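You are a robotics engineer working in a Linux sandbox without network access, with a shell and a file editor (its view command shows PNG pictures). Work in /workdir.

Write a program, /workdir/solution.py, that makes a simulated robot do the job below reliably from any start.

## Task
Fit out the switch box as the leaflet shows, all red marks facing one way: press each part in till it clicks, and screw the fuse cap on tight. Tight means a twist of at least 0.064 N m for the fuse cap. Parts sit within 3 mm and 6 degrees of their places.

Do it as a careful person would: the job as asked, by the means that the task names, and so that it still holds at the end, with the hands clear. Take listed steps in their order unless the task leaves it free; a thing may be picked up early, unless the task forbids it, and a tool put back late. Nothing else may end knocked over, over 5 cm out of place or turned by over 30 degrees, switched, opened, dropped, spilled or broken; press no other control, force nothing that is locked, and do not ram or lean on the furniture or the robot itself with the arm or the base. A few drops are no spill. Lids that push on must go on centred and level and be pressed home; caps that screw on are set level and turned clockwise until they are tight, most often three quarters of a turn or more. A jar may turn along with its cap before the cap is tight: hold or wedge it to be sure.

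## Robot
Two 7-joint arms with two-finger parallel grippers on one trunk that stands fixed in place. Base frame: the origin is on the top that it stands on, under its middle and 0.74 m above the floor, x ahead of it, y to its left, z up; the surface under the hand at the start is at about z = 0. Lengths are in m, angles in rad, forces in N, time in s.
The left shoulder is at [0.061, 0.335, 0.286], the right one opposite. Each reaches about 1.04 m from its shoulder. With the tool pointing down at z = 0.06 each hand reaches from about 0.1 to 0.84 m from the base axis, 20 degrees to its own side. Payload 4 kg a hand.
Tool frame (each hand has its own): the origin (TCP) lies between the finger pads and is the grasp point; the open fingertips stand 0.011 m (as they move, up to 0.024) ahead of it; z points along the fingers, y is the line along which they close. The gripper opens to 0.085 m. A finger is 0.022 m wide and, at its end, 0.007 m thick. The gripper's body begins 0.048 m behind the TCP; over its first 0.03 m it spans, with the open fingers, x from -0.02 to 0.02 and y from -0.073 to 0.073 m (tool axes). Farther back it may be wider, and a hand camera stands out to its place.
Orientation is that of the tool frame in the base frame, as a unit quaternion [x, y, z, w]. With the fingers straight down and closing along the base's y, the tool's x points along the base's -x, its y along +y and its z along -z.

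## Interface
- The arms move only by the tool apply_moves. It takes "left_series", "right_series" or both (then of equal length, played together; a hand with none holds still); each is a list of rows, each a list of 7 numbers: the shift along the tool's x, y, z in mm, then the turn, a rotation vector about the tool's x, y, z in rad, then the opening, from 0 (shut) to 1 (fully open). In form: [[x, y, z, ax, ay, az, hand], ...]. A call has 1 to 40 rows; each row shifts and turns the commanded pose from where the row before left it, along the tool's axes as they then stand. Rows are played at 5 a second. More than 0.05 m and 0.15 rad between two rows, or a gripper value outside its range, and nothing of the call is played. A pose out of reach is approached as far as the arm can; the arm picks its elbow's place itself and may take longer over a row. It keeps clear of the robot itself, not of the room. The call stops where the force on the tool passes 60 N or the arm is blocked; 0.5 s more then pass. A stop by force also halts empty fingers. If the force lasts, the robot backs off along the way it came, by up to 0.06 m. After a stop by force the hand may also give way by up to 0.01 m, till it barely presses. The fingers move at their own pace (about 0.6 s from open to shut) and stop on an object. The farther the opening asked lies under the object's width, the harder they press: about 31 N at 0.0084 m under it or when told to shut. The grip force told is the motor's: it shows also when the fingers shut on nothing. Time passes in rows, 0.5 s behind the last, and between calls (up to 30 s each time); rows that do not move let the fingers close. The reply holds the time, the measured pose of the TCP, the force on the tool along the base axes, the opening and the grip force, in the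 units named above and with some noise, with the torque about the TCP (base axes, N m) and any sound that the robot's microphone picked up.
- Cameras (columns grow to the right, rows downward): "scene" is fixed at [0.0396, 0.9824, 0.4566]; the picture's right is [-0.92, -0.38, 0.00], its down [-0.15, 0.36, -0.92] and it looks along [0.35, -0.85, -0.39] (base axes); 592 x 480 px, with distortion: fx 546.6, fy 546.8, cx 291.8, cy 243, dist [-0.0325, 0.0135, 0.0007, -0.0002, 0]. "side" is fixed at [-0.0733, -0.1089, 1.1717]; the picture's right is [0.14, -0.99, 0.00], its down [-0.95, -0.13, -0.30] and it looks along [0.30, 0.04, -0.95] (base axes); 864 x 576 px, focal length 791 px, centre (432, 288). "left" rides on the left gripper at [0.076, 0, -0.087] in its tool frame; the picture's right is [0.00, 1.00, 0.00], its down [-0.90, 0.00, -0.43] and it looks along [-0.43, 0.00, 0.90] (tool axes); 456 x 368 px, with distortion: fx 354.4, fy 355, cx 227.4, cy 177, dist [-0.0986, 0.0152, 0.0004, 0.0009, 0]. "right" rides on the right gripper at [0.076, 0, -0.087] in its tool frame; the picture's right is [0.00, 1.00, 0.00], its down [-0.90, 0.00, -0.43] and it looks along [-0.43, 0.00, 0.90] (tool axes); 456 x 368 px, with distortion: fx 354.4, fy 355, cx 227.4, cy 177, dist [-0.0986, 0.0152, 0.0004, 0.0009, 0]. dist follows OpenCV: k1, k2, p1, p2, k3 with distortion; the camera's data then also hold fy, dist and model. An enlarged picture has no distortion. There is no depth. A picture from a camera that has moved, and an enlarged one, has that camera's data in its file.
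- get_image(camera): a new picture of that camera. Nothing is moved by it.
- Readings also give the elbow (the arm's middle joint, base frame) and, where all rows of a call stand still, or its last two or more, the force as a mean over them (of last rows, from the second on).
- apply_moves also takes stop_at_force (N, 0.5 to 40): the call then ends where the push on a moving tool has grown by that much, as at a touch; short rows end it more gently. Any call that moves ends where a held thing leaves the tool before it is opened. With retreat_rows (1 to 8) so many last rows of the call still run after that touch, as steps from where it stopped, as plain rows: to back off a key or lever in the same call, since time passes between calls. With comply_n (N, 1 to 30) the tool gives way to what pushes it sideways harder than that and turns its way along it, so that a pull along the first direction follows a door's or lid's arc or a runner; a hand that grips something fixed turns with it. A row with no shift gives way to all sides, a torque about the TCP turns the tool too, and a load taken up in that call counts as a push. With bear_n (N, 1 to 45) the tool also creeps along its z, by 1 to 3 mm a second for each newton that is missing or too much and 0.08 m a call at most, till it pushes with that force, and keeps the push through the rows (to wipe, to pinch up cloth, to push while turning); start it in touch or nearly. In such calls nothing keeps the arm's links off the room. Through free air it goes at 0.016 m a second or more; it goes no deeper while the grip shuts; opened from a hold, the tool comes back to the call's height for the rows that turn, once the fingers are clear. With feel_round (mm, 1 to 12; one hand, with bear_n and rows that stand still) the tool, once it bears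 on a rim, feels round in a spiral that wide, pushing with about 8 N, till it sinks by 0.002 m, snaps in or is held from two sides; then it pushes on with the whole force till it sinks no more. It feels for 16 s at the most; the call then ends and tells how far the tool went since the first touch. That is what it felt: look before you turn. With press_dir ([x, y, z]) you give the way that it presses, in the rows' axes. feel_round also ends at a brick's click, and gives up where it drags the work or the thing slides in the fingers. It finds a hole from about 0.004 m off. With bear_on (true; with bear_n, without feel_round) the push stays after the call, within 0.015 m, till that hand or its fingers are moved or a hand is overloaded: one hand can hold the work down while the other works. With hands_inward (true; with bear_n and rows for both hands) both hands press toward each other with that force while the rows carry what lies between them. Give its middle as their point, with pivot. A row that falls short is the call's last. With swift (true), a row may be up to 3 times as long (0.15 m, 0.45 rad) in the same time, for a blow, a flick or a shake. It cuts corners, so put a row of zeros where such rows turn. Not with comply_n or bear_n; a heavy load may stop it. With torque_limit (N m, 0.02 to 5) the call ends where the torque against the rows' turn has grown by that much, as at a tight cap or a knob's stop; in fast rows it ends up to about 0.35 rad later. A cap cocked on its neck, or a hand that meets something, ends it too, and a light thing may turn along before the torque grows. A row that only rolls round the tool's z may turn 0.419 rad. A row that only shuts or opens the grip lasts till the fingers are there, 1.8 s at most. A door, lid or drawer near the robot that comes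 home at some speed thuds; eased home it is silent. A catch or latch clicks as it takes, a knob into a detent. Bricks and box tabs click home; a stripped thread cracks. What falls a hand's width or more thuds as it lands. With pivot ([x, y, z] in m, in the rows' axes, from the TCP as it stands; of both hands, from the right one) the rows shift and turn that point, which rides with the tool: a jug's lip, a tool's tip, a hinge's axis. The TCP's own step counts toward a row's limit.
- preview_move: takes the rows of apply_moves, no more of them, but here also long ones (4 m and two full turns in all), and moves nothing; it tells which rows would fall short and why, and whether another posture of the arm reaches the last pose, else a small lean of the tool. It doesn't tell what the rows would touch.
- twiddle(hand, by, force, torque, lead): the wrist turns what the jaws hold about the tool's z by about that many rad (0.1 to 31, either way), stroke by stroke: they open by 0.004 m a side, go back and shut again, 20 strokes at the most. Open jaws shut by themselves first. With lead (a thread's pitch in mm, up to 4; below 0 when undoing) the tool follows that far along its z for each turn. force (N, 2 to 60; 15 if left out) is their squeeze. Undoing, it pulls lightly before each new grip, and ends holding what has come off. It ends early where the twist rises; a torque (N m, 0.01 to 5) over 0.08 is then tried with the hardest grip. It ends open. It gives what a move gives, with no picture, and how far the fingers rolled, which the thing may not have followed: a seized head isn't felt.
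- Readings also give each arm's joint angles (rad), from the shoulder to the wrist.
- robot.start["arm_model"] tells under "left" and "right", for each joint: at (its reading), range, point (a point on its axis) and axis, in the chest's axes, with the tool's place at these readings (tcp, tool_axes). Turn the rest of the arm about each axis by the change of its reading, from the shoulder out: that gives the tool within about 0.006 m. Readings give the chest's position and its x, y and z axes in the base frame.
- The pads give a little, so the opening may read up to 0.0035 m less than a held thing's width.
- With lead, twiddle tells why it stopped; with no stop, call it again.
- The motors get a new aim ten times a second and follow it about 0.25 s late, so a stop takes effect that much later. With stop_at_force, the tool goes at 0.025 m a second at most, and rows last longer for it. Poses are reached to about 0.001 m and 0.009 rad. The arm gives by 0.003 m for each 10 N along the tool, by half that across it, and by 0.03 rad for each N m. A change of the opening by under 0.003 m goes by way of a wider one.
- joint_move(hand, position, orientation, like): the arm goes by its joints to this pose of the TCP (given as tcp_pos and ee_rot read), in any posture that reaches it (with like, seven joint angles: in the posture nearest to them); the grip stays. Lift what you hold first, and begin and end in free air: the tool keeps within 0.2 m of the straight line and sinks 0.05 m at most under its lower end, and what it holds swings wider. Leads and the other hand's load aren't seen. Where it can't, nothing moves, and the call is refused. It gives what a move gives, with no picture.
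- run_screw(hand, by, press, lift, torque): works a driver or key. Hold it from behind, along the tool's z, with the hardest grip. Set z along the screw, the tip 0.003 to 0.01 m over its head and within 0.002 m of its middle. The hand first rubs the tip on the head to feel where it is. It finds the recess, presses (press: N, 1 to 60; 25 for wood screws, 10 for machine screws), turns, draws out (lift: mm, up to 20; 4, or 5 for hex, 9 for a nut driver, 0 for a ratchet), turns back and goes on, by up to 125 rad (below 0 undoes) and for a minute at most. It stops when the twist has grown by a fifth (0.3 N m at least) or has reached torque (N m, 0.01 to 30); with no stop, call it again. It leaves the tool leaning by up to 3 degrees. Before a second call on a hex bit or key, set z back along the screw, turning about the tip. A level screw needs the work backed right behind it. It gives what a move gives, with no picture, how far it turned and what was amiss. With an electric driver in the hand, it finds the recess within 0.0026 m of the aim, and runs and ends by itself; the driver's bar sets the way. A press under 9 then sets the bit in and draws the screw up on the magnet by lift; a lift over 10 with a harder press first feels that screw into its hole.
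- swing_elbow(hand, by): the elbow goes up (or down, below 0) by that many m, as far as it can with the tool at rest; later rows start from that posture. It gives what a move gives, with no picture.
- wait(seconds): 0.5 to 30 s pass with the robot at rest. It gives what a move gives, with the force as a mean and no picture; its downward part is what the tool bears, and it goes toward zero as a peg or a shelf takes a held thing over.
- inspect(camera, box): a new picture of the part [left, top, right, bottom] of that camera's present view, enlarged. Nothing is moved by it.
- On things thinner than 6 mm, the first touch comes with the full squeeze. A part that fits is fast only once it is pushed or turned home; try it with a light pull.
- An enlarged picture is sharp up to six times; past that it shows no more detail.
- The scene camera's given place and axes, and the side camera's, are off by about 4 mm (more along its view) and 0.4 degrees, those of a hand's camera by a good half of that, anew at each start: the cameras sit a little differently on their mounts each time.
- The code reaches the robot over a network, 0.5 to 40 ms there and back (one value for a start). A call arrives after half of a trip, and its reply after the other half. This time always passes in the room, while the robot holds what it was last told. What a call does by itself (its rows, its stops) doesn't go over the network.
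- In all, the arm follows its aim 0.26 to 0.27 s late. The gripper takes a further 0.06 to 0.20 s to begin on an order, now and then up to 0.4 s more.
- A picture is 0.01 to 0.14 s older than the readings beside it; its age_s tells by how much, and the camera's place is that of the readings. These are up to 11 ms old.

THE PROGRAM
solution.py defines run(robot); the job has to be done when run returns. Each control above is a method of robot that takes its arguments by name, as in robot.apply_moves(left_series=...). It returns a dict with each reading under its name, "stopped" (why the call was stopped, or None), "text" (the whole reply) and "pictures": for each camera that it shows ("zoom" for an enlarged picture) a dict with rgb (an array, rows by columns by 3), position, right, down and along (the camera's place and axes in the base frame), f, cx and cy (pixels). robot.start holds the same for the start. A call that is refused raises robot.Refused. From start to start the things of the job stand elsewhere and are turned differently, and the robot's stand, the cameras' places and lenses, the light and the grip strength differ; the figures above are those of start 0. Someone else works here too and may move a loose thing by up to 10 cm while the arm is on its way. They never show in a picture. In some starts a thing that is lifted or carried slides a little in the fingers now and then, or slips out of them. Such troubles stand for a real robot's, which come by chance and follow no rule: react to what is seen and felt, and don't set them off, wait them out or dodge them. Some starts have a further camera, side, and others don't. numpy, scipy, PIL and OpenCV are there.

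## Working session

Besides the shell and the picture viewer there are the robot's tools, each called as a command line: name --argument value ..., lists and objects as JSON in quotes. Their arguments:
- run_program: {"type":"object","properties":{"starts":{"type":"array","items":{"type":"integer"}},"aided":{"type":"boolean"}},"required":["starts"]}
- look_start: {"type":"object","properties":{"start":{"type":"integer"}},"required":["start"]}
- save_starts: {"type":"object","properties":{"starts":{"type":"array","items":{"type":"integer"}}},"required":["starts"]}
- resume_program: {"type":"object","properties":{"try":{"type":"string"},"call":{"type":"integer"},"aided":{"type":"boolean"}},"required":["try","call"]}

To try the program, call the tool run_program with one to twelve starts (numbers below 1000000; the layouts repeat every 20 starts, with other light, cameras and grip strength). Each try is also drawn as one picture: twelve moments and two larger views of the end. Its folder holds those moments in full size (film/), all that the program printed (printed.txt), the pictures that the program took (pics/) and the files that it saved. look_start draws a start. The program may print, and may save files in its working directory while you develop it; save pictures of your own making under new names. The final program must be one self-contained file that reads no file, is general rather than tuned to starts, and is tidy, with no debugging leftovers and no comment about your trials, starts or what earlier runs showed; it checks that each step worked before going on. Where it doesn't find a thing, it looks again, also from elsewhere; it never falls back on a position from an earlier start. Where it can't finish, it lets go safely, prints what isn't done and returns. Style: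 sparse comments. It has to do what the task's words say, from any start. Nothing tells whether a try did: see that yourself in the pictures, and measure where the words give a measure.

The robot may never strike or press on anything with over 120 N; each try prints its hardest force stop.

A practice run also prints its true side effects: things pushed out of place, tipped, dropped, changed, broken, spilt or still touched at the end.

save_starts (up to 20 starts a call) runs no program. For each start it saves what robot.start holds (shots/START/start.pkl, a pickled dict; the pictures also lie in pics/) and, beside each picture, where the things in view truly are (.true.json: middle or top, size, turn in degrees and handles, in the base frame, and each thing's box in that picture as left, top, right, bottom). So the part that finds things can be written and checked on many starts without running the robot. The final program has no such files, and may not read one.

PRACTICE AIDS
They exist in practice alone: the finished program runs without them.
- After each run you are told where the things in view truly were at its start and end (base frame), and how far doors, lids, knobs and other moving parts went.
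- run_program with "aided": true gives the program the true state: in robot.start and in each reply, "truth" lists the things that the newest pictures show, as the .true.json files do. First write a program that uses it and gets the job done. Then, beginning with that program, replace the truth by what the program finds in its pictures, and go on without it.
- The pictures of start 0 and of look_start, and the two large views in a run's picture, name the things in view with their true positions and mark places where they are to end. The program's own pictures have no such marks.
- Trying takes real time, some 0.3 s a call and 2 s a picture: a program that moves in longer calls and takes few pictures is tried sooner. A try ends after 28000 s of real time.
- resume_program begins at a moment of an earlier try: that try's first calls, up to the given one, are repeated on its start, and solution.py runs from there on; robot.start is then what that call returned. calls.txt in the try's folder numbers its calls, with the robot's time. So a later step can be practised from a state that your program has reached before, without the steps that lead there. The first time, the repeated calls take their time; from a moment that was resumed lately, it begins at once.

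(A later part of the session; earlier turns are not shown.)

```bash
cd /workdir; cat src/job.py src/plan.py
```

```text
from scout import *

# The leaflet's steps: kind, place of its foot in the box's frame, and height of the foot where it first touches (mm).
Step = collections.namedtuple('Step', 'kind seat entry')
BACK_ROW = ('pilot lamp', 'narrow switch', 'three-pin socket', 'fan regulator')
FRONT_ROW = ('fuse holder', 'narrow switch', 'two-pin socket', 'wide switch')
STEPS = [Step(kind, (x, y, 24), 42) for y, row in zip(SLOT_Y, (BACK_ROW, FRONT_ROW)) for x, kind in zip(SLOT_X, row)]
STEPS += [Step('frame', (0, y, 42), 54) for y in SLOT_Y]
STEPS += [Step('fuse', (SLOT_X[0], SLOT_Y[1], 36), 60), Step('knob', (SLOT_X[3], SLOT_Y[0], 54), 65),
          Step('fuse cap', (SLOT_X[0], SLOT_Y[1], 58), 68),
          Step('adaptor', (SLOT_X[2], SLOT_Y[0], 38.5), 54), Step('night lamp', (SLOT_X[2], SLOT_Y[1], 38), 54)]
# Opening of the fingers, and height above the foot, at which the fingertips press a part home (mm).
PRESS = {kind: (37, 30) for kind in PARTS} | {'frame': (50, 10), 'fuse': (0, 31.7), 'knob': (0, 16.5), 'adaptor': (10, 48), 'night lamp': (0, 61)}
SILENT = ('fuse', 'fuse cap')
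# Parts that would unlatch their module if they were pulled out again.
RIDERS = ('knob', 'adaptor', 'night lamp')
CAP_TWIST, CAP_GRASP = 0.12, pose(DOWN, (0.005 + tip(0.022)) * Z)
ATTEMPTS = 20


class Job:
    def __init__(self, robot):
        self.room = Room(robot)
        self.scout, self.planner = Scout(self.room), Planner(self.room)
        self.todo, self.fitted, self.flaws = list(STEPS), [], []
        self.flips, self.turned, self.tight = 0, 0, False

    def place(self, step):
        return self.room.box.T @ pose(p=np.multiply(step.seat, MM))

    def goals(self, step):
        """Poses in which the part may be let go at its seat, and their costs. The fuse may fall the last bit."""
        goals = twins(SHAPES[step.kind], self.place(step))
        if step.kind == 'fuse':
            return np.concatenate([lifted(goals, h) for h in (0.005, 0.01, 0.015)]), np.repeat([0, 0.4, 1], len(goals))
        return goals, np.zeros(len(goals))

    def pick(self, arm, part, grasp):
        """Takes the part up, unless a closer look shows that it is not as thought."""
        room, planned = self.room, part.T @ grasp
        part.failed.append((arm, planned))
        room.rise(arm)
        arm.grip(WIDEST)
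        room.travel(arm, backed(planned, STAND_OFF))
        seen = self.scout.examine(arm, part)
        self.scout.scan(arm)
        if seen not in room.things or not seen.sure:
            return False
        if seen.kind != part.kind or np.abs(seen.T - part.T)[:3].max(0) @ [1, 0, 1, 15] > 0.25:
            part.failed.pop()
            return False
        T, across = seen.T @ grasp, width(seen, grasp)
        opening, space = self.planner.opening(seen, grasp)
        if space < -0.0005:
            return False
        arm.grip(opening)
        arm.go(backed(T, 0.045))
        arm.line(T, 0.005, stop_at_force=5)
        if np.linalg.norm(arm.T[:3, 3] - T[:3, 3]) > 0.003:
            arm.line(backed(T, 0.06))
            raise Trouble(f'the fingers did not get round the {part.kind}')
        arm.grip(across - 0.015)
        off = inv(arm.T) @ T
        arm.held, arm.origin, arm.grasp = seen, seen.T, grasp @ inv(pose(rot(Y, rotvec(off[:3, :3])[1]), off[:3, 3] * (X + Z)))
        room.things.remove(seen)
        if arm.gap > across + 0.002 or not arm.holding or arm.line(lifted(arm.aim, 0.012), 0.004, stop_at_force=6):
            self.let_go(arm, opening)
            self.scout.forget(seen)
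            raise Trouble(f'the {part.kind} did not come up in the grip')
        room.rise(arm)
        return True

    def let_go(self, arm, opening):
        arm.held = None
        arm.grip(opening)
        arm.line(backed(arm.aim, 0.05), 0.015)
        self.room.rise(arm)

    def put_down(self, arm, goal):
        part = arm.held
        self.room.travel(arm, lifted(goal, 0.026) @ arm.grasp)
        arm.line(lifted(goal, -0.004) @ arm.grasp, 0.0013, stop_at_force=2.5)
        if part.T[2, 3] > goal[2, 3] + 0.009:
            arm.bear(8, feel_round=3)
        part.views, part.looks, part.sure = [], 0, part.upright
        part.inverted &= part.T[2, 2] > -0.3
        self.room.things.append(part)
        self.let_go(arm, arm.span + 0.008)

    def recover(self):
        """Frees both hands, putting back what they hold."""
        for arm in self.room.arms:
            if arm.held and not arm.holding:
                self.scout.forget(arm.held)
                arm.held = None
            self.room.rise(arm)
            if arm.held:
                self.put_down(arm, arm.origin)

    def choose(self, kind):
        """The best known part of the kind: first any that lies on the box; of the frames, the one that lies first on the rack."""
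        first = [rack.T @ [*np.multiply(RACK_PLACES[1][1], MM), 1] for rack in self.room.of('rack') if kind == 'frame']
        self.scout.seek(kind)
        parts = [part for part in self.room.of(kind) if part.sure]
        if not parts:
            raise Trouble(f'no {kind} was found')
        return max(parts, key=lambda part: part.fit - 0.1 * len(part.failed) + 3 * self.room.on_box(part) + 2 * part.inverted
                   + any(np.linalg.norm(part.T[:, 3] - at) < 0.04 for at in first))

    def shift(self, part, plan):
        arm, grasp, goal, _ = plan
        if self.pick(arm, part, grasp):
            self.put_down(arm, goal)

    def fetch(self, step):
        """Takes up a part so that it can be fitted, and gives the arm; or else moves it, or what is in the way, to a better place."""
        part = self.choose(step.kind)
        others = [thing for thing in self.room.of(*PARTS) if thing.sure and thing is not part]
        for thing in filter(self.room.on_box, others):
            if detour := self.planner.staging(thing):
                return self.shift(thing, detour)
        plan = None if part.inverted else self.planner.transfer(part, *self.goals(step), True)
        detour = None if plan and plan[3] < (7 if part.kind == 'fuse' else 3) else self.planner.staging(part)
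        if plan and (not detour or plan[3] < detour[3] + 1.5):
            return plan[0] if self.pick(plan[0], part, plan[1]) else None
        if detour:
            return self.shift(part, detour)
        for thing in sorted(others, key=lambda thing: thing.distance(part.corners).min()):
            if thing.distance(part.corners).min() < 0.07 and (detour := self.planner.staging(thing)):
                return self.shift(thing, detour)
        self.scout.forget(part)
        raise Trouble(f'no way to grip the {part.kind}')

    def line_up(self, arm, step):
        """Brings the held part to just over its seat, going by the newest pictures of the box; gives its goal."""
        room = self.room
        for _ in range(5):
            goal = self.planner.goal(arm, *self.goals(step))
            if goal is None:
                raise Trouble(f'the {step.kind} cannot be fitted as it is held')
            place = inv(room.box.T) @ goal
            room.travel(arm, aloft(goal @ arm.grasp, arm.outline()))
            if step.kind == 'knob':
                turn = stripe(arm.held.T, self.scout.look(arm, arm.held.corners, 0.005, arm.held))
                if abs(turn) > 0.3:
                    raise Trouble('the knob is not held as thought')
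                arm.grasp = pose(rot(Z, -turn)) @ arm.grasp
            for height in (13, 7):
                if not self.scout.track_box(arm):
                    break
                goal = room.box.T @ place
                if self.planner.goal(arm, goal[None], np.zeros(1)) is None:
                    break
                arm.go(lifted(goal, (step.entry + height) * MM - goal[2, 3]) @ arm.grasp)
            else:
                return goal
        raise Trouble(f'the {step.kind} could not be lined up')

    def push_in(self, arm, goal, entry):
        """Lowers the held part and presses it home; tells whether it got there, and whether it clicked."""
        part, clicks = arm.held, self.room.clicks

        def state():
            clicked = self.room.clicks > clicks
            return part.T[2, 3] - goal[2, 3] < 0.004 + 0.0025 * clicked, clicked

        arm.line(lifted(goal, (entry + 0.0015 - goal[2, 3]) * (part.kind != 'fuse')) @ arm.grasp, 0.0013, stop_at_force=3)
        if part.kind != 'fuse':
            arm.bear(7, 14)
        if part.T[2, 3] > entry - 0.003:
            arm.bear(8, feel_round=3)
        for force in () if part.kind in SILENT else (12, 18, 25):
            if part.T[2, 3] < entry - 0.003 and not all(state()):
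                arm.bear(force)
        return state()

    def reach(self, arm, step, grasp, height):
        """Brings the empty hand to a height over a grasp of a fitted part, going by a new picture of the box; gives the grasp's pose."""
        self.room.travel(arm, aloft(self.place(step) @ grasp, arm.outline()))
        if not self.scout.track_box(arm):
            raise Trouble('the box has been moved')
        arm.go(lifted(self.place(step) @ grasp, height))
        return self.place(step) @ grasp

    def tighten(self, step):
        """Screws the cap on, stroke by stroke, till the twist rises. One that jams early sits cocked, and is undone."""
        arm, grasp, stroke = self.planner.stroke(self.place(step), CAP_GRASP)
        arm.grip(0.034)
        T, stopped = self.reach(arm, step, grasp, 0.025), None
        if arm.line(T, 0.004, stop_at_force=4):
            raise Trouble('the fingers did not get round the fuse cap')
        for _ in range(int(6 * np.pi / stroke)):
            arm.line(T)
            arm.go(T)
            stopped = arm.twiddle(stroke, 15, torque=CAP_TWIST)
            self.turned += abs(arm.readings['fingers rolled'])
            if stopped:
                break
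        self.tight = 'torque' in (stopped or '') and self.turned > np.pi
        if self.turned <= np.pi:
            arm.twiddle(-self.turned - 0.5, 30)
            self.turned = 0
        self.let_go(arm, 0.036)
        if not self.tight:
            raise Trouble('the fuse cap is not tight yet')

    def press(self, step):
        """Presses a fitted part home with the fingertips, on its rim or its top."""
        room, (gap, height), turn = self.room, np.multiply(PRESS[step.kind], MM), 0
        if step.kind == 'three-pin socket' and any(other.kind == 'adaptor' for other in self.fitted):
            gap, turn = 0.0425, np.pi / 2
        G = np.array([pose(rot(Z, turn + k * np.pi) @ rot(Y, lean) @ DOWN) @ pose(p=-tip(gap) * Z) for k in (0, 1) for lean in (0, 0.2, -0.2)])
        G = lifted(G, height + 0.011 * np.abs(G[:, 2, 0]))
        costs = [strain(arm, self.place(step) @ G, 0.05) + (arm is not room.active) * 0.1 for arm in room.arms]
        k, i = np.unravel_index(np.argmin(costs), np.shape(costs))
        arm, clicks = room.arms[k], room.clicks
        arm.grip(gap)
        arm.line(lifted(self.reach(arm, step, G[i], 0.022), -0.002), 0.0015, stop_at_force=4)
        for force in (4,) if step.kind == 'fuse' else (8, 16, 26):
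            if room.clicks <= clicks:
                arm.bear(force)
        room.rise(arm)

    def latch(self):
        """Presses parts home, the newest and those near it first, till every one has been heard to click."""
        newest, latching = self.fitted[-1], [step for step in self.fitted if step.kind not in SILENT]
        for step in sorted(latching, key=lambda step: np.linalg.norm(np.subtract(step.seat, newest.seat) * [1, 1, 0.1])):
            if self.room.clicks < len(latching):
                self.press(step)
        if self.room.clicks < len(latching):
            self.flaws.append(f'making the {newest.kind} click')
        self.room.readings['clicks'] = len(latching)

    def seated(self, arm, step, least=0.5):
        """Checks by eye that the part sits at its seat; if it does, it is ticked off and counts as a piece of the box."""
        box, shape, T = self.room.box, SHAPES[step.kind], self.place(step)
        view = self.scout.look(arm, apply(T, shape.corners), 0.01)
        if judged(step.kind, T, [view], (0.001, 0.001, 0.002, 0.01, 0.01, 0.02)).fit < least:
            return False
        if step.kind == 'knob' and abs(stripe(T, view)) > np.radians(6):
            self.flaws.append('setting the knob to its mark')
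        solids, marks = ([(points + step.seat, paint) for points, paint in pieces] for pieces in (shape.solids, shape.marks))
        box.shape = Shape(box.shape.solids + solids, box.shape.marks + marks, 2)
        self.todo.remove(step)
        self.fitted.append(step)
        self.scout.wanted[step.kind] -= 1
        return True

    def fell_in(self, step):
        """Whether a lost fuse has dropped into its holder."""
        arm = self.scout.visit(self.place(step)[:3, 3], 0.25)
        return self.scout.track_box(arm) and self.seated(arm, step)

    def fit(self):
        """Fits the next part. A frame that doesn't click on one row is tried on the other, and then turned over."""
        kind = self.todo[0].kind
        if kind == 'fuse' and kind in self.scout.missing() and self.fell_in(self.todo[0]):
            return True
        arm = self.fetch(self.todo[0])
        if not arm:
            return False
        steps = [step for step in self.todo if step.kind == kind] if kind == 'frame' else self.todo[:1]
        for step, last in zip(itertools.cycle(steps), (False, False, True)):
            home, clicked = self.push_in(arm, self.line_up(arm, step), step.entry * MM)
            if home and last and not clicked and kind == 'frame' and self.flips < 2:
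                arm.held.inverted, self.flips = True, self.flips + 1
            elif home and (clicked or last or kind in SILENT + RIDERS):
                break
            self.room.rise(arm)
        else:
            raise Trouble(f'the {kind} did not click in')
        if kind != 'fuse':
            arm.bear(3, 4)
        self.let_go(arm, arm.span + 0.007)
        if not self.seated(arm, step, 0.35 if clicked else 0.5):
            self.scout.doubt(self.place(step)[:3, 3])
            raise Trouble(f'the {kind} does not sit as it should')
        return True

    def persist(self, action, *arguments):
        """Tries an action till it no longer runs into trouble or asks to be done again."""
        for _ in range(ATTEMPTS):
            try:
                self.recover()
                if action(*arguments) is not False:
                    return
            except (Trouble, ArithmeticError, LookupError, ValueError, cv2.error) as trouble:
                print(f'Trying again: {trouble}.')
        raise Trouble('too many tries')

    def work(self):
        self.persist(self.scout.survey)
        self.persist(self.scout.seek)
        self.scout.box_used = True
        while self.todo:
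            self.persist(self.fit)
            if self.fitted[-1].kind in SILENT:
                self.persist(self.press if self.fitted[-1].kind == 'fuse' else self.tighten, self.fitted[-1])
            self.persist(self.latch)

    def finish(self):
        """Leaves the hands empty and clear; a part that can't be put back is set down where it is."""
        with contextlib.suppress(Trouble):
            self.recover()
        for arm in self.room.arms:
            if arm.holding:
                arm.line(lifted(arm.T, -arm.held.corners[:, 2].min()), 0.005, stop_at_force=3)
                self.let_go(arm, arm.span + 0.008)
        for arm in self.room.arms:
            self.room.park(arm)


def run(robot):
    job = Job(robot)
    for stage in (job.work, job.finish):
        try:
            stage()
        except Exception as trouble:
            print(f'Stopped: {trouble}.')
    left = job.flaws + [step.kind for step in job.todo] + ['tightening the fuse cap'] * (not job.tight)
    print(f'Not done: {", ".join(left)}.' if left else 'The switch box is fitted out.')
from room import *

# Heights of the grip above the foot (mm) for fitting a part, the most that the tool may lean then (degrees), and other heights.
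HOLDS = {kind: ([25.5], 20, [14, 5]) for kind in PARTS} | {
    'frame': ([8.5], 20, []), 'fuse': ([25.5, 28], 90, [16, 5]), 'knob': ([9.5], 20, [4.5]), 'fuse cap': ([12.5, 17.5], 20, [5]),
    'adaptor': ([32.5, 39], 60, [22]), 'night lamp': ([26.5, 31], 60, [21, 49])}
LEANS = np.radians([0, -8, 8, -16, 16, *range(30, 181, 15), *range(-165, -20, 15)])
# How far the fingertips reach past the point gripped, how far aside on the pads it lies (mm), and how little that is liked.
BITES, CORNER_BITES = [(4.5, 0, 0), (2.5, 0, 0.4), (8, 0, 0.3)], [(1.4, -9.3, 1), (1.4, 9.3, 1)]
ROUND = ('fuse', 'knob', 'fuse cap')
# Parts with a rocker or pins, which are not gripped from foot to top.
DELICATE = ('narrow switch', 'wide switch', 'adaptor', 'night lamp')
TOP_HEAVY = ('fuse', 'adaptor', 'night lamp')
STAND_OFF = 0.1


def level_turn(part):
    """The turn about its axis that brings a lying round part's y level."""
    return np.arctan2(part.T[2, 1], part.T[2, 0]) if part.kind in ROUND and abs(part.T[2, 2]) < 0.99 else 0


def pinches(part, fitting):
    """Ways to pinch the part: axes whose y is the line of closing, the point gripped, the width there, and how little it is liked."""
    (heights, _, others), rounded = HOLDS[part.kind], part.kind in ROUND
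    for turn in level_turn(part) + np.arange(0, 24, 1 if rounded else 6) * np.pi / 12:
        A, on_ribs = rot(Z, turn), (part.kind == 'knob') * np.cos(KNOB_RIBS * turn / 2) ** 2
        along, across = np.ptp(part.shape.corners @ A[:, :2], axis=0)
        for height, aside in itertools.product(heights + others * (not fitting), [0] if rounded else [0, -1, 1, -2, 2] + [-4, 4] * (not fitting)):
            p, dislike = A[:, 0] * aside * along / 10 + height * MM * Z, 0.3 * abs(aside) + 0.06 * abs(height - heights[0]) + 0.6 * on_ribs
            if across < 0.07:
                yield A, p, across, dislike
            if part.kind == 'frame' and not fitting and abs(aside) < 2:
                yield from ((A, p + side * A[:, 1] * (across - BAR) / 2, BAR, dislike + 10 * across) for side in (-1, 1))
    if not fitting and part.kind not in DELICATE + ('frame',) and abs(part.T[2, 2]) < 0.7:
        top = rot(Z, np.arctan2(part.T[2, 1], part.T[2, 0]) + np.pi / 2)
        for side in (-1, 1):
            yield top @ rot(X, np.pi / 2) @ rot(Z, (1 + side) * np.pi / 2), part.shape.middle, 2 * part.shape.middle[2], 1


def grasps(part, fitting, floor):
    """Tool poses in the part's frame that grip it, to fit it or only to move it, and how little each is to be liked."""
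    leans = LEANS[np.abs(LEANS) < np.radians(HOLDS[part.kind][1] + 1)] if fitting else LEANS
    bites = BITES + CORNER_BITES * (part.kind == 'fuse' or part.kind in ROUND and not fitting)
    G, dislikes = [], []
    for A, p, across, dislike in pinches(part, fitting):
        for lean, R in zip(leans, A @ rot(Y, leans) @ DOWN):
            up = part.T[2, :3] @ R
            for depth, shift, more in bites:
                if up[2] < 0.05 and part.T[2] @ [*p, 1] + (up[0] * shift + up[2] * depth - 11 * abs(up[0])) * MM > floor:
                    G.append(pose(R, p + R @ [shift * MM, 0, depth * MM - tip(across)]))
                    dislikes.append(dislike + more + abs(lean))
    return np.reshape(G, (-1, 4, 4)), np.array(dislikes)


def lowest(goals, G):
    """The height of the open gripper's lowest point, for each grasp and each of the part's poses."""
    ups, like = np.unique(goals[:, 2].round(5), axis=0, return_inverse=True)
    return (carried(G, gripper(WIDEST).corners) @ ups[:, :3].T + ups[:, 3]).min(1)[:, like.ravel()]


def stations(T, back):
    """The poses that the tool passes when it works at T."""
    return np.array([T, lifted(T, 0.11), backed(T, back), aloft(backed(T, back), gripper(WIDEST).corners)])


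def strain(arm, T, back):
    """How awkward it is to work at about each tool pose and to come to it from back along the tool; infinite if it can't be done."""
    _, first, like = np.unique((T[:, :3] * [30, 30, 30, 40]).round().reshape(-1, 12), axis=0, return_index=True, return_inverse=True)
    T = T[first]
    cost, downward = np.full(len(T), np.inf), np.flatnonzero(T[:, 2, 2] < 0.05)
    for i in np.array_split(downward, len(downward) // 4000 + 1) if len(downward) else ():
        q, valid = arm.chain.solve(stations(T[i], back).reshape(-1, 4, 4))
        q, valid = q.reshape(4, -1, 7), valid.reshape(4, -1).all(0)
        slack = np.minimum(q - arm.chain.range[:, 0], arm.chain.range[:, 1] - q)
        slack[..., 3] = np.minimum(slack[..., 3], q[..., 3] - 0.35)
        awkward = np.arccos(-T[i, 2, 2].clip(-1, 1)) + 2 * np.maximum(0.25 - slack.min((0, 2)), 0) + 0.05 * np.abs(q[0, :, 6])
        barred = sum((np.abs(q - posture)[..., :6].max(2) < 0.3).any(0) for posture in arm.barred)
        cost[i] = np.where(valid & (np.ptp(q, axis=0).max(1) < 1) & (barred < 3), awkward + 3 * barred, np.inf)
    return cost[like.ravel()]


class Planner:
    """Chooses the arm, the grasp and where a part is put."""

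    def __init__(self, room):
        self.room = room

    def free(self, arm, T, gap, back):
        q, valid = arm.chain.solve(stations(T, back))
        return valid.all() and self.room.spare(arm, q[:1], gripper(gap).cloud)[0] > 0 and self.room.spare(arm, q[2:], gripper(WIDEST).cloud).min() > 0.01

    def opening(self, part, grasp):
        """How wide to open the fingers for the grasp, and the room that this leaves."""
        T, across = part.T @ grasp, width(part, grasp)
        shut = min(self.room.clearance(T, across + 0.002, part), self.room.clearance(backed(T, STAND_OFF), WIDEST) - 0.005)
        if shut < 0:
            return across, shut
        return max(((gap, min(shut, self.room.clearance(T, gap))) for gap in across + np.array([0.02, 0.014, 0.008])), key=lambda o: min(o[1], 0.006))

    def can_put(self, arm, part, grasp, goal, least=0.0006):
        T, across = goal @ grasp, width(part, grasp)
        return all(self.room.clearance(T, gap, part) > least for gap in (across - 0.003, across + 0.007)) and self.free(arm, T, across, 0.05)

    def options(self, arms, G, cost, goals, goal_costs):
        """Arms, grasps and goals that are in reach, the best first."""
        found = []
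        for arm, arm_cost in zip(arms, cost):
            i, k = np.nonzero(np.isfinite(arm_cost[:, None]) & (lowest(goals, G) > 0))
            total = arm_cost[i] + goal_costs[k] + strain(arm, goals[k] @ G[i], 0.05)
            found += [(total[n], arm, i[n], goals[k[n]]) for n in np.flatnonzero(np.isfinite(total))]
        return sorted(found, key=lambda option: option[0])

    def transfer(self, part, goals, goal_costs, fitting):
        """The best arm, grasp and goal to take the part to one of the goals, and their cost; None if there is no way."""
        G, dislike = grasps(part, fitting, self.room.floor(part.middle))
        cost = [dislike + strain(arm, part.T @ G, STAND_OFF) + 0.3 * (arm is not self.room.active) + part.failures(arm, G) for arm in self.room.arms]

        @functools.lru_cache(None)
        def tightness(arm, i):
            gap, room = self.opening(part, G[i])
            return max(0.004 - room, 0) / 0.004 if room > 0.0006 and self.free(arm, part.T @ G[i], gap, STAND_OFF) else np.inf

        best, least = None, np.inf
        for total, arm, i, goal in self.options(self.room.arms, G, cost, goals, goal_costs):
            if total >= least:
                break
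            if total + tightness(arm, i) < least and self.can_put(arm, part, G[i], goal):
                least = total + tightness(arm, i)
                best = arm, G[i], goal, least
        return best

    def goal(self, arm, goals, goal_costs):
        """The best of the goals for what the arm holds. The fingers may touch down just short of it."""
        for _, _, _, goal in self.options([arm], arm.grasp[None], np.zeros((1, 1)), goals, goal_costs):
            if self.can_put(arm, arm.held, arm.grasp, lifted(goal, 0.002), -0.0005):
                return goal

    def stroke(self, T, grasp):
        """The arm that best turns a part at T about its axis, the grasp to begin each stroke with, and the stroke's angle."""
        G, found = grasp @ [pose(R) for R in rot(Z, np.arange(84) * 0.1)], []
        for arm in self.room.arms:
            q, valid = arm.chain.solve(T @ G)
            spare = self.room.spare(arm, q, gripper(0.036).cloud) * (valid & np.r_[True, np.abs(np.diff(q[:, 6])) < 1])
            cost = strain(arm, T @ G, 0.05) + 0.2 * (arm is not self.room.active)
            for i, n in itertools.product(range(63), range(5, 21)):
                least, roll = spare[i:i + n + 1].min(), np.abs(q[i:i + n + 1, 6]).max()
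                if least > 0.005:
                    found.append((cost[i] + 0.2 * roll + 150 * max(0.02 - least, 0) - 0.1 * n, arm, G[i], 0.1 * n))
        return min(found, key=lambda option: option[0])[1:]

    def stages(self, part, tilts):
        """Poses, tilted by any of the angles, in which the part can be put down on free ground that both arms reach, and their costs."""
        room, rng = self.room, np.random.default_rng(len(part.failed))
        spots = GROUND[::5, ::5].reshape(-1, 3)
        spots = spots[((spots[:, :2] > room.table[0] + 0.1) & (spots[:, :2] < room.table[1] - 0.1)).all(1)]
        taken = np.concatenate([apply(t.T, t.shape.cloud) for t in room.things if t is not part])
        space = cKDTree(taken[taken[:, 2] > 0.006, :2]).query(spots[:, :2])[0] - part.shape.radius
        reach = np.array([np.linalg.norm(spots[:, :2] - arm.chain.shoulder[:2], axis=1) for arm in room.arms])
        cost = 5 * np.maximum(np.abs(reach - 0.46) - 0.17, 0).sum(0) + 10 * np.maximum(0.06 - space, 0) + np.where(space < 0.01, np.inf, 0)
        cost += np.linalg.norm(spots - room.box.middle, axis=1)
        attitudes = np.unique([rot(axis, np.radians(tilt)).round(9) for tilt in tilts for axis in (X, -X, Y, -Y)], axis=0)
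        R, goals, costs = (rot(Z, np.arange(8) * np.pi / 4)[:, None] @ attitudes @ rot(Z, -level_turn(part))).reshape(-1, 3, 3), [], []
        while len(goals) < 4 and np.isfinite(cost.min()):
            spot = spots[np.argmin(cost)]
            goals.append(resting(part.shape, R, spot[None] + room.floor(spot) * Z))
            costs.append(cost.min() + (np.abs(R[:, 2]).max(1) < 0.99) + rng.uniform(0, 0.3 * len(part.failed), len(R)))
            cost[np.linalg.norm(spots - spot, axis=1) < 0.1] = np.inf
        return np.reshape(goals, (-1, 4, 4)), np.ravel(costs)

    def staging(self, part):
        """A plan to put the part down on free ground: the right way up, else on its side, else upside down. It may tip the last bit."""
        tiers = ((0,) if part.kind in TOP_HEAVY else (0, 20), (90, 105), (180,))
        for tilts in ((150,), (135,), (120,)) + tiers if part.inverted else tiers:
            if plan := self.transfer(part, *self.stages(part, tilts), False):
                return plan
```

```bash
cd /workdir; cat src/see.py src/find.py; cat my/t92.py
```

```text
from hand import *

PARTS = {'pilot lamp': 1, 'narrow switch': 2, 'three-pin socket': 1, 'fan regulator': 1, 'fuse holder': 1, 'two-pin socket': 1,
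         'wide switch': 1, 'frame': 2, 'fuse': 1, 'knob': 1, 'fuse cap': 1, 'adaptor': 1, 'night lamp': 1}
FREE = (0.004, 0.004, 0.004, 0.15, 0.15, 0.15)
LEVEL = (0.004, 0.004, 0.003, 1e-4, 1e-4, 0.1)
FINE = (2, 1.2, 0.7, 0.5)


class Thing:
    def __init__(self, kind, T, fit=1.0, views=()):
        self.kind, self.shape, self.T, self.fit, self.views = kind, SHAPES[kind], T, fit, list(views)
        plain = kind == 'fuse' and abs(T[2, 2]) < 0.7
        self.sure = fit - 0.1 * plain > (0.8, 0.78 if self.standing else 1, 0.68, 0.63)[len(views)]
        self.worth, self.looks, self.failed, self.inverted = 0, 0, [], False

    @property
    def middle(self):
        return apply(self.T, self.shape.middle)

    @property
    def corners(self):
        return apply(self.T, self.shape.corners)

    @property
    def upright(self):
        return self.T[2, 2] > 0.996

    @property
    def standing(self):
        """Whether it is upright and near the ground, as most parts are."""
        return self.upright and self.T[2, 3] < 0.02

    @property
    def solid(self):
        return self.sure or self.fit > 0.62

    def distance(self, P):
        return self.shape.distance(apply(inv(self.T), P))

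    def failures(self, arm, G):
        """How often a grasp like each of G has gone wrong with this arm."""
        return sum((np.abs(self.T @ G - T)[:, :3, :3].max((1, 2)) < 0.3) * 1.0 for by, T in self.failed if by is arm)


def judged(kind, T, views, slack, axes=np.eye(3)):
    """The thing of this kind that fits the pictures best near pose T. A frame's brown is too like wood to count in full."""
    T = refine(SHAPES[kind], views, T, slack, FINE, axes)
    fit, area, share = verdict(SHAPES[kind], views, T)
    fit *= 1.17 if kind == 'frame' else 1
    thing = Thing(kind, T, fit * min(1, 0.4 + 0.7 * share), views)
    thing.worth = (fit - (0.55 if thing.upright else 0.58)) * area
    return thing


def bare(view):
    wood, blue, brown = (LIKENESS[view.colour, PAINT[p]] for p in ('wood', 'blue', 'brown'))
    seam = np.minimum(*(cv2.dilate(m, np.ones((5, 5))) for m in (wood, blue))) > 0.5
    return seam | (wood + blue > 0.3) & (brown < 0.7)


def unclaimed(view, things):
    free = view.open > 0
    for thing in things:
        if thing.kind != 'tray':
            margin = 0.015 if thing.kind in ('leaflet', 'trunk', 'arm base') else 0.003
            claimed = view.cover(thing.shape, thing.T, 1 + int(margin * view.f / view.eye[2]))
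            if thing.kind == 'rack':
                claimed &= np.max([LIKENESS[view.colour, PAINT[p]] for p in ('cream', 'red', 'green', 'yellow', 'brown')], 0) < 0.95
            free &= ~claimed
    return free


def skin(shape, T, view):
    """Points just under the faces that the view shows, and the share of each."""
    i, area = shape.spots_seen(apply(inv(T), view.eye))
    return apply(T, shape.spot[i] - 0.0015 * shape.normal[i]), area / max(area.sum(), 1)


def blobs(view, free, framing):
    """Points, a little above the ground, of each patch of the free pixels that is frame-coloured, or else not bare."""
    size = int(np.clip(0.003 * view.f / view.eye[2], 2, 9))
    odd = ~bare(view) & free & ((LIKENESS[view.colour, PAINT['brown']] > 0.7) == framing)
    odd = cv2.morphologyEx(np.uint8(odd), cv2.MORPH_OPEN, np.ones((size, size)))
    _, label = cv2.connectedComponents(cv2.dilate(odd, np.ones((size * (12 if framing else 1),) * 2)))
    label *= odd
    for k in 1 + np.argsort(-np.bincount(label.ravel())[1:]):
        P = view.ground(np.argwhere(label == k)[:, ::-1].astype(float), 0.015)
        if len(P) / view.scale(P.mean(0)) ** 2 > (300 if framing else 50) * MM ** 2:
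            yield P


def guesses(views, P, kinds, upright, floors):
    """Kinds and poses of what shows at the points P and rests at one of the heights, the likeliest first."""
    found, view = [], views[-1]
    for kind in kinds:
        shape, step = SHAPES[kind], 0.003 if kind == 'fuse' else 0.008 if kind == 'frame' and not upright else 0.005
        places = np.concatenate([view.ground(view.project(P), z + shape.middle[2]) * (X + Y) + z * Z for z in floors])
        if kind == 'frame':
            places = (places[::len(places) // 100 + 1, None] + np.r_[level(ring(0.027, 16), 0), level(ring(0.027, 16), 0.009)]).reshape(-1, 3)
        places = np.unique((places / [step, step, MM]).round(), axis=0) * [step, step, MM]
        R = turns(shape, step, upright)
        T, score = search(shape, views, resting(shape, R, np.random.default_rng(0).permutation(places)[:500000 // len(R)]), step, upright)
        found += [(s / shape.radius, kind, guess) for s, guess in zip(score, T)]
    return [guess[1:] for guess in sorted(found, key=lambda guess: -guess[0])]


def identify(views, P, kinds, new, earlier, floors):
    """The new thing that best explains what shows at the points P, standing if it can be; None if there is none."""
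    best = None
    for upright, slack in ((True, LEVEL), (False, FREE)):
        starts = itertools.islice((guess for guess in guesses(views, P, kinds, upright, floors) if new(*guess)), 10)
        things = [thing for thing in (judged(*guess, views, slack) for guess in starts) if new(thing.kind, thing.T)]
        for thing in earlier:
            if thing.upright == upright:
                things.append(judged(thing.kind, thing.T, views, slack))
                things[-1].worth += 0.03 * abs(things[-1].worth)
        if things:
            top = max(things, key=lambda thing: thing.worth)
            if top.shape.symmetry == 1:
                things += [judged(top.kind, top.T @ pose(rot(Z, k * np.pi / 2)), views, slack) for k in (1, 2, 3)]
            best = max(things + [best] * bool(best), key=lambda thing: thing.worth)
        if best and best.standing and best.fit > 0.8:
            break
    return best


def stripe(T, view):
    """The angle by which the red stripe of the knob at T is turned; 0 if no stripe shows."""
    face = np.dstack(np.mgrid[-12.4:12.5:0.2, -12.4:12.5:0.2]) * MM
    radius = np.linalg.norm(face, axis=2)
    redness = np.log(sample(view.rgb, view.project(apply(T, np.dstack([face, np.full(radius.shape, 0.0169)])))) + 12) @ [1, -0.5, -0.5]
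    plain, most = np.percentile(redness[radius < 0.009], [50, 98])
    _, label = cv2.connectedComponents(np.uint8((redness > (plain + most) / 2) & (radius < 0.0124)))
    red = face[label == 1 + np.argmax(np.bincount(label[radius < 0.009], minlength=2)[1:])]
    if most < plain + 0.15 or len(red) < 300:
        return 0
    spreads, axes = np.linalg.eigh(np.cov(red.T))
    x, y = axes[:, 1] * np.sign(axes[:, 1] @ red.mean(0))
    return np.arctan2(-x, y) * (spreads[1] > 5 * spreads[0])


def overturned(shape, T):
    return T @ pose(rot(X, np.pi), 2 * shape.middle[2] * Z)


def twins(shape, T, rounded=False):
    """The poses in which the shape looks as at T."""
    n = 360 if rounded else shape.symmetry
    return np.array([T @ pose(R) for R in rot(Z, np.arange(n) * 2 * np.pi / n)])
from parts import *

_k = np.arange(120) + 0.5
DIRECTIONS = np.c_[np.sqrt(1 - (1 - _k / 60) ** 2)[:, None] * np.c_[np.cos(2.39996 * _k), np.sin(2.39996 * _k)], 1 - _k / 60]
SPOTS, EDGES, EDGE_WIDTH = 50, 70, 5


def spread(weights, n):
    return np.searchsorted(np.cumsum(weights), (np.arange(n) + 0.5) / n * weights.sum())


def template(shape, k):
    """Rows of point, normal or tangent, paint and weight for the shape as seen from direction k."""
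    if k not in shape.templates:
        eye = shape.middle + 0.5 * DIRECTIONS[k]
        (i, area), j = shape.spots_seen(eye), shape.edges_seen(eye)
        length = shape.length[j] * np.linalg.norm(np.cross(shape.tangent[j], DIRECTIONS[k]), axis=1)
        i, j = i[spread(area, SPOTS)], j[spread(length, EDGES)]
        shape.templates[k] = np.r_[
            np.c_[shape.spot[i], shape.normal[i], shape.paint[i], np.full(SPOTS, area.sum() / SPOTS)],
            np.c_[shape.point[j], shape.tangent[j], np.zeros(EDGES), np.full(EDGES, EDGE_WIDTH * length.sum() / EDGES)]].astype(np.float32)
    return shape.templates[k]


def rate(shape, view, T, blur):
    """Evidence in mm2 for each of the poses T."""
    if len(T) > 5000:
        return np.concatenate([rate(shape, view, some, blur) for some in np.array_split(T, len(T) // 4000 + 1)])
    halvings = int(np.clip(round(np.log2(0.5 * blur * view.f / view.eye[2])), 0, 3))
    maps, shrink = view.evidence()[halvings], 0.5 ** halvings
    C = (inv(view.T) @ T).astype(np.float32)
    bins = np.argmax(-np.einsum('nab,na->nb', C[:, :3, :3], C[:, :3, 3] + C[:, :3, :3] @ shape.middle) @ DIRECTIONS.T, axis=1)
    score = np.zeros(len(T))
    for k in np.unique(bins):
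        rows, n = template(shape, k), np.flatnonzero(bins == k)
        R = C[n, :3, :3]
        P = R @ rows[:, :3].T + C[n, :3, 3:]
        xy = P[:, :2] / np.maximum(P[:, 2:], 0.01)
        t = R @ rows[SPOTS:, 3:6].T
        t = t[:, :2] - xy[:, :, SPOTS:] * t[:, 2:]
        layer = np.c_[8 + rows[:SPOTS, 6].astype(int) + (T[n, 2, :3] @ rows[:SPOTS, 3:6].T < 0.5),
                      (np.arctan2(t[:, 1], t[:, 0]) * (8 / np.pi) + 12.5).astype(int) % 8]
        u, v = (np.clip((xy[:, a] * view.f + view.centre[a] + 0.5) * shrink + 1, 0, maps.shape[1 - a] - 1).astype(int) for a in (0, 1))
        score[n] = (maps[v, u, layer] @ rows[:, 7] - NEUTRAL * rows[:, 7].sum()) / 255
    return score


def novelty(shape, view, T):
    """How much speaks for the shape at T that nothing known accounts for; 0 if nothing does."""
    rows = template(shape, np.argmax(DIRECTIONS @ (apply(inv(T), view.eye) - shape.middle)))
    return rate(shape, view, T[None], 0.002)[0] / rows[:, 7].sum()


def distinct(shape, T, score, count):
    x = T[:, :3, 0]
    side = {1: x, 2: 0.5 * (x[:, :, None] * x[:, None]).reshape(-1, 9)}.get(shape.symmetry, x[:, :0])
    key = np.c_[(T[:, :3, :3] @ shape.middle + T[:, :3, 3]) / shape.radius, T[:, :3, 2], side]
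    score, kept = score.copy(), []
    while len(kept) < count and score.max() > -np.inf:
        kept.append(np.argmax(score))
        score[np.linalg.norm(key - key[kept[-1]], axis=1) < 0.6] = -np.inf
    return T[kept]


def search(shape, views, T, step, upright, count=6):
    """The best few poses near the given ones, which lie about a step apart."""
    rng = np.random.default_rng(0)
    score = sum(rate(shape, v, T, step) for v in views)
    T = distinct(shape, T, score, count)
    n = 50 if upright else 150
    while step > 1.2 * MM:
        turn = rng.normal(0, min(step / shape.radius, 0.25) * 0.8, (len(T), n, 3)) * (Z if upright else 1)
        shift = rng.normal(0, step * 0.6, (len(T), n, 3)) * (X + Y)
        shift += rng.normal(0, step * (not upright), (len(T), n, 1)) * unit(views[-1].eye - T[:, None, :3, 3])
        turn[:, 0] = shift[:, 0] = 0
        tries = np.repeat(T[:, None], n, 1)
        tries[..., :3, :3] = Rot.from_rotvec(turn.reshape(-1, 3)).as_matrix().reshape(len(T), n, 3, 3) @ T[:, None, :3, :3]
        tries[..., :3, 3] += shift + (T[:, None, :3, :3] - tries[..., :3, :3]) @ shape.middle
        step *= 0.7
        score = sum(rate(shape, v, tries.reshape(-1, 4, 4), step) for v in views).reshape(len(T), n)
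        T = tries[np.arange(len(T)), score.argmax(1)]
    order = np.argsort(-score.max(1))
    return T[order], score.max(1)[order]


def turns(shape, step, upright):
    """Orientations that move the shape's far corners by about a step from one to the next."""
    n = int(np.clip(np.pi * shape.radius / step, 12, 40)) // 4 * 4
    spins = rot(Z, np.arange(max(n // shape.symmetry, 1)) * 2 * np.pi / n)
    if upright:
        return spins
    if shape is SHAPES['frame']:
        leans = rot(Y, np.arange(-3, 4) * 0.14)[:, None] @ rot(X, np.arange(-4, 5) * 0.29)
        return (spins[:, None, None] @ leans).reshape(-1, 3, 3)
    ups = DIRECTIONS[::3]
    leans = Rot.from_rotvec(unit(np.cross(Z, ups)) * np.arccos(ups[:, 2:])).as_matrix()
    return (leans[:, None] @ rot(Z, np.arange(12 // shape.symmetry) * np.pi / 6)).reshape(-1, 3, 3)


def resting(shape, R, places):
    """Poses with each orientation, resting at each place."""
    T = np.tile(np.eye(4), (len(R), len(places), 1, 1))
    T[..., :3, :3] = R[:, None]
    T[..., :3, 3] = places - np.c_[(R @ shape.middle)[:, :2], (R[:, 2] @ shape.corners.T).min(1)][:, None]
    return T.reshape(-1, 4, 4)


def verdict(shape, views, T):
    """How well the pictures bear out outline, paint and marks, from 0 to 1; the area seen in mm2; and its share of the whole."""
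    edges, length = support(shape, views, T)
    seen, whole = [], 0
    for view in views:
        i, area = shape.spots_seen(apply(inv(T), view.eye))
        P = apply(T, shape.spot[i])
        steep = shape.normal[i] @ T[2, :3] < 0.5
        area = area * np.where(steep, 0.5, 1)
        whole += area.sum()
        seen.append((area * view.shows(P), LIKENESS[view.pick(view.colour, P), shape.paint[i] + steep], shape.paint[i]))
    area, likeness, paint = map(np.concatenate, zip(*seen))
    marks = area * np.isin(paint, [PAINT[name] for name in ('red', 'yellow', 'hole')])
    lacking = max(1 - 2 * (marks @ likeness + 5) / (marks.sum() + 10), 0)
    fit = (edges + area @ likeness / max(area.sum(), 1)) / 2 * (1 - 0.25 * lacking)
    return fit, area.sum() + EDGE_WIDTH * length, area.sum() / max(whole, 1)


CELL = 0.004
GROUND = np.dstack(np.meshgrid(np.arange(-0.2, 1, CELL), np.arange(-1.1, 1.1, CELL), 0, indexing='ij')).reshape(300, -1, 3)
FLAT = (0.01, 0.01, 1e-4, 1e-4, 1e-4, 0.1)
BOX_SEEN = 0.45


def chart(views, paint, z=0):
    """For each view and ground cell: 1 where that paint shows at height z, -1 where another does, else 0."""
    return np.array([v.pick(np.where(LIKENESS[v.colour, PAINT[paint]] > 0.5, 1, -1) * v.open, GROUND + z * Z) for v in views])


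def patches(mask, least):
    mask = cv2.morphologyEx(np.uint8(mask), cv2.MORPH_OPEN, np.ones((3, 3)))
    _, label, stats, _ = cv2.connectedComponentsWithStats(mask)
    return [GROUND[label == k] for k in 1 + np.argsort(-stats[1:, 4]) if stats[k, 4] * CELL ** 2 > least]


def wood_colour(views):
    """The colour in which the pictures show the table, the one large warm thing in them."""
    rgb = np.concatenate([view.raw[::4, ::4].reshape(-1, 3) for view in views])
    warmth = np.log((rgb[:, 0] + 12.0) / (rgb[:, 2] + 12.0))
    return np.median(rgb[warmth > np.percentile(warmth, 90) - 0.15], axis=0)


def find_table(views):
    top = (chart(views, 'wood') > 0).any(0) | (chart(views, 'blue') > 0).any(0)
    cells = patches(top, 0)[0][:, :2]
    return np.percentile(cells, [0.1, 99.9], axis=0), top


def find_leaflet(views, table, top):
    inside = ((GROUND[..., :2] > table[0]) & (GROUND[..., :2] < table[1])).all(2)
    vote = np.where(top, -2, (chart(views, 'white') > 0).any(0) * inside).astype(np.float32)
    behind, ahead = (cv2.boxFilter(vote, -1, (round(0.42 / CELL), 10), anchor=(52, k)) for k in (0, 9))
    T = pose(rot(Z, -np.pi / 2), GROUND.reshape(-1, 3)[np.argmax(behind - 0.2 * np.maximum(ahead, -1))])
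    return refine(SHAPES['leaflet'], views, T, (0.01, 0.02, 1e-4, 1e-4, 1e-4, 0.03), (12, 8, 5, 3))


def find_trays(views):
    for cells in patches(chart(views, 'blue', 0.014).sum(0) > 0, 0.04):
        centre, size, angle = cv2.minAreaRect(np.float32(cells[:, :2]))
        R = rot(Z, np.radians(angle + 90 * (size[0] > size[1])))
        yield refine(SHAPES['tray'], views, pose(R, [*centre, 0]), FLAT, (3, 2))


def find_box(shape, views, places):
    T = search(shape, views, resting(shape, turns(shape, 0.02, True), places), 0.02, True)[0][0]
    T = [refine(shape, views, T @ pose(R), FLAT, (5, 3, 2, 1)) for R in rot(Z, np.array([0, np.pi]))]
    return max(T, key=lambda T: verdict(shape, views, T)[0])
from replay import *
import rec as RC
g=program(); globals().update({k:v for k,v in g.items() if k[0]!='_' and k!='print'})
np.set_printoptions(precision=1,suppress=True,linewidth=200)
out=[]
for f in sorted(glob.glob('surveys/03[67]*.pkl'))[int(sys.argv[1])::2]:
    s=pickle.load(open(f,'rb')); run=f[8:-4]
    M={h:pose(rot(np.radians(b),1.0),a*MM) for h,(a,b) in s['mount'].items()}
    every=[]
    for h,p in s['pics']:
        v=View(p,M[h],s['gain'][h]); Tt=v.given@inv(inv(pose(Rot.from_quat(s['start'][h+'_ee_rot']).as_matrix(),s['start'][h+'_tcp_pos']))@View(s['start']['pictures'][h]).given)
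        v.open[v.cover(gripper(0.085,False),Tt,3)]=0; v.blockers=[(gripper(0.085,False),Tt,0.001)]; every.append(v)
    table,top=find_table(every); T=find_leaflet(every,table,top); T=refine(SHAPES['leaflet'],every,T,FLAT,(8,5,3,2)); L=Thing('leaflet',T)
    start,calls,F=RC.rec(run)
    ch={h:Chain(start['arm_model'][h],np.array(start['chest position'])) for h in ('left','right')}
    last={h:np.array(start[h+'_joint angles']) for h in ch}; D=[]
    for n,(name,k,r) in enumerate(calls,1):
        if isinstance(r,str) or name=='inspect': continue
        for h in ch:
            q=np.array(r[h+'_joint angles'])
            if np.abs(q-last[h]).max()>0.02:
                way=np.linspace(last[h],q,20); Tw=ch[h].links(way)[:,6]@ch[h].tool
                D.append((round(1000*L.distance(carried(Tw,gripper(r[h+'_finger_gap']).corners).reshape(-1,3)).min()),n))
            last[h]=q
    print(run[9:],T[:2,3]*1000,'back-l %.0f'%(1000*(table[1,0]-T[0,3])),'sup %.2f'%support(L.shape,every,T,0.002)[0],sorted(D)[:4],flush=True); RC.rec.cache_clear()
```

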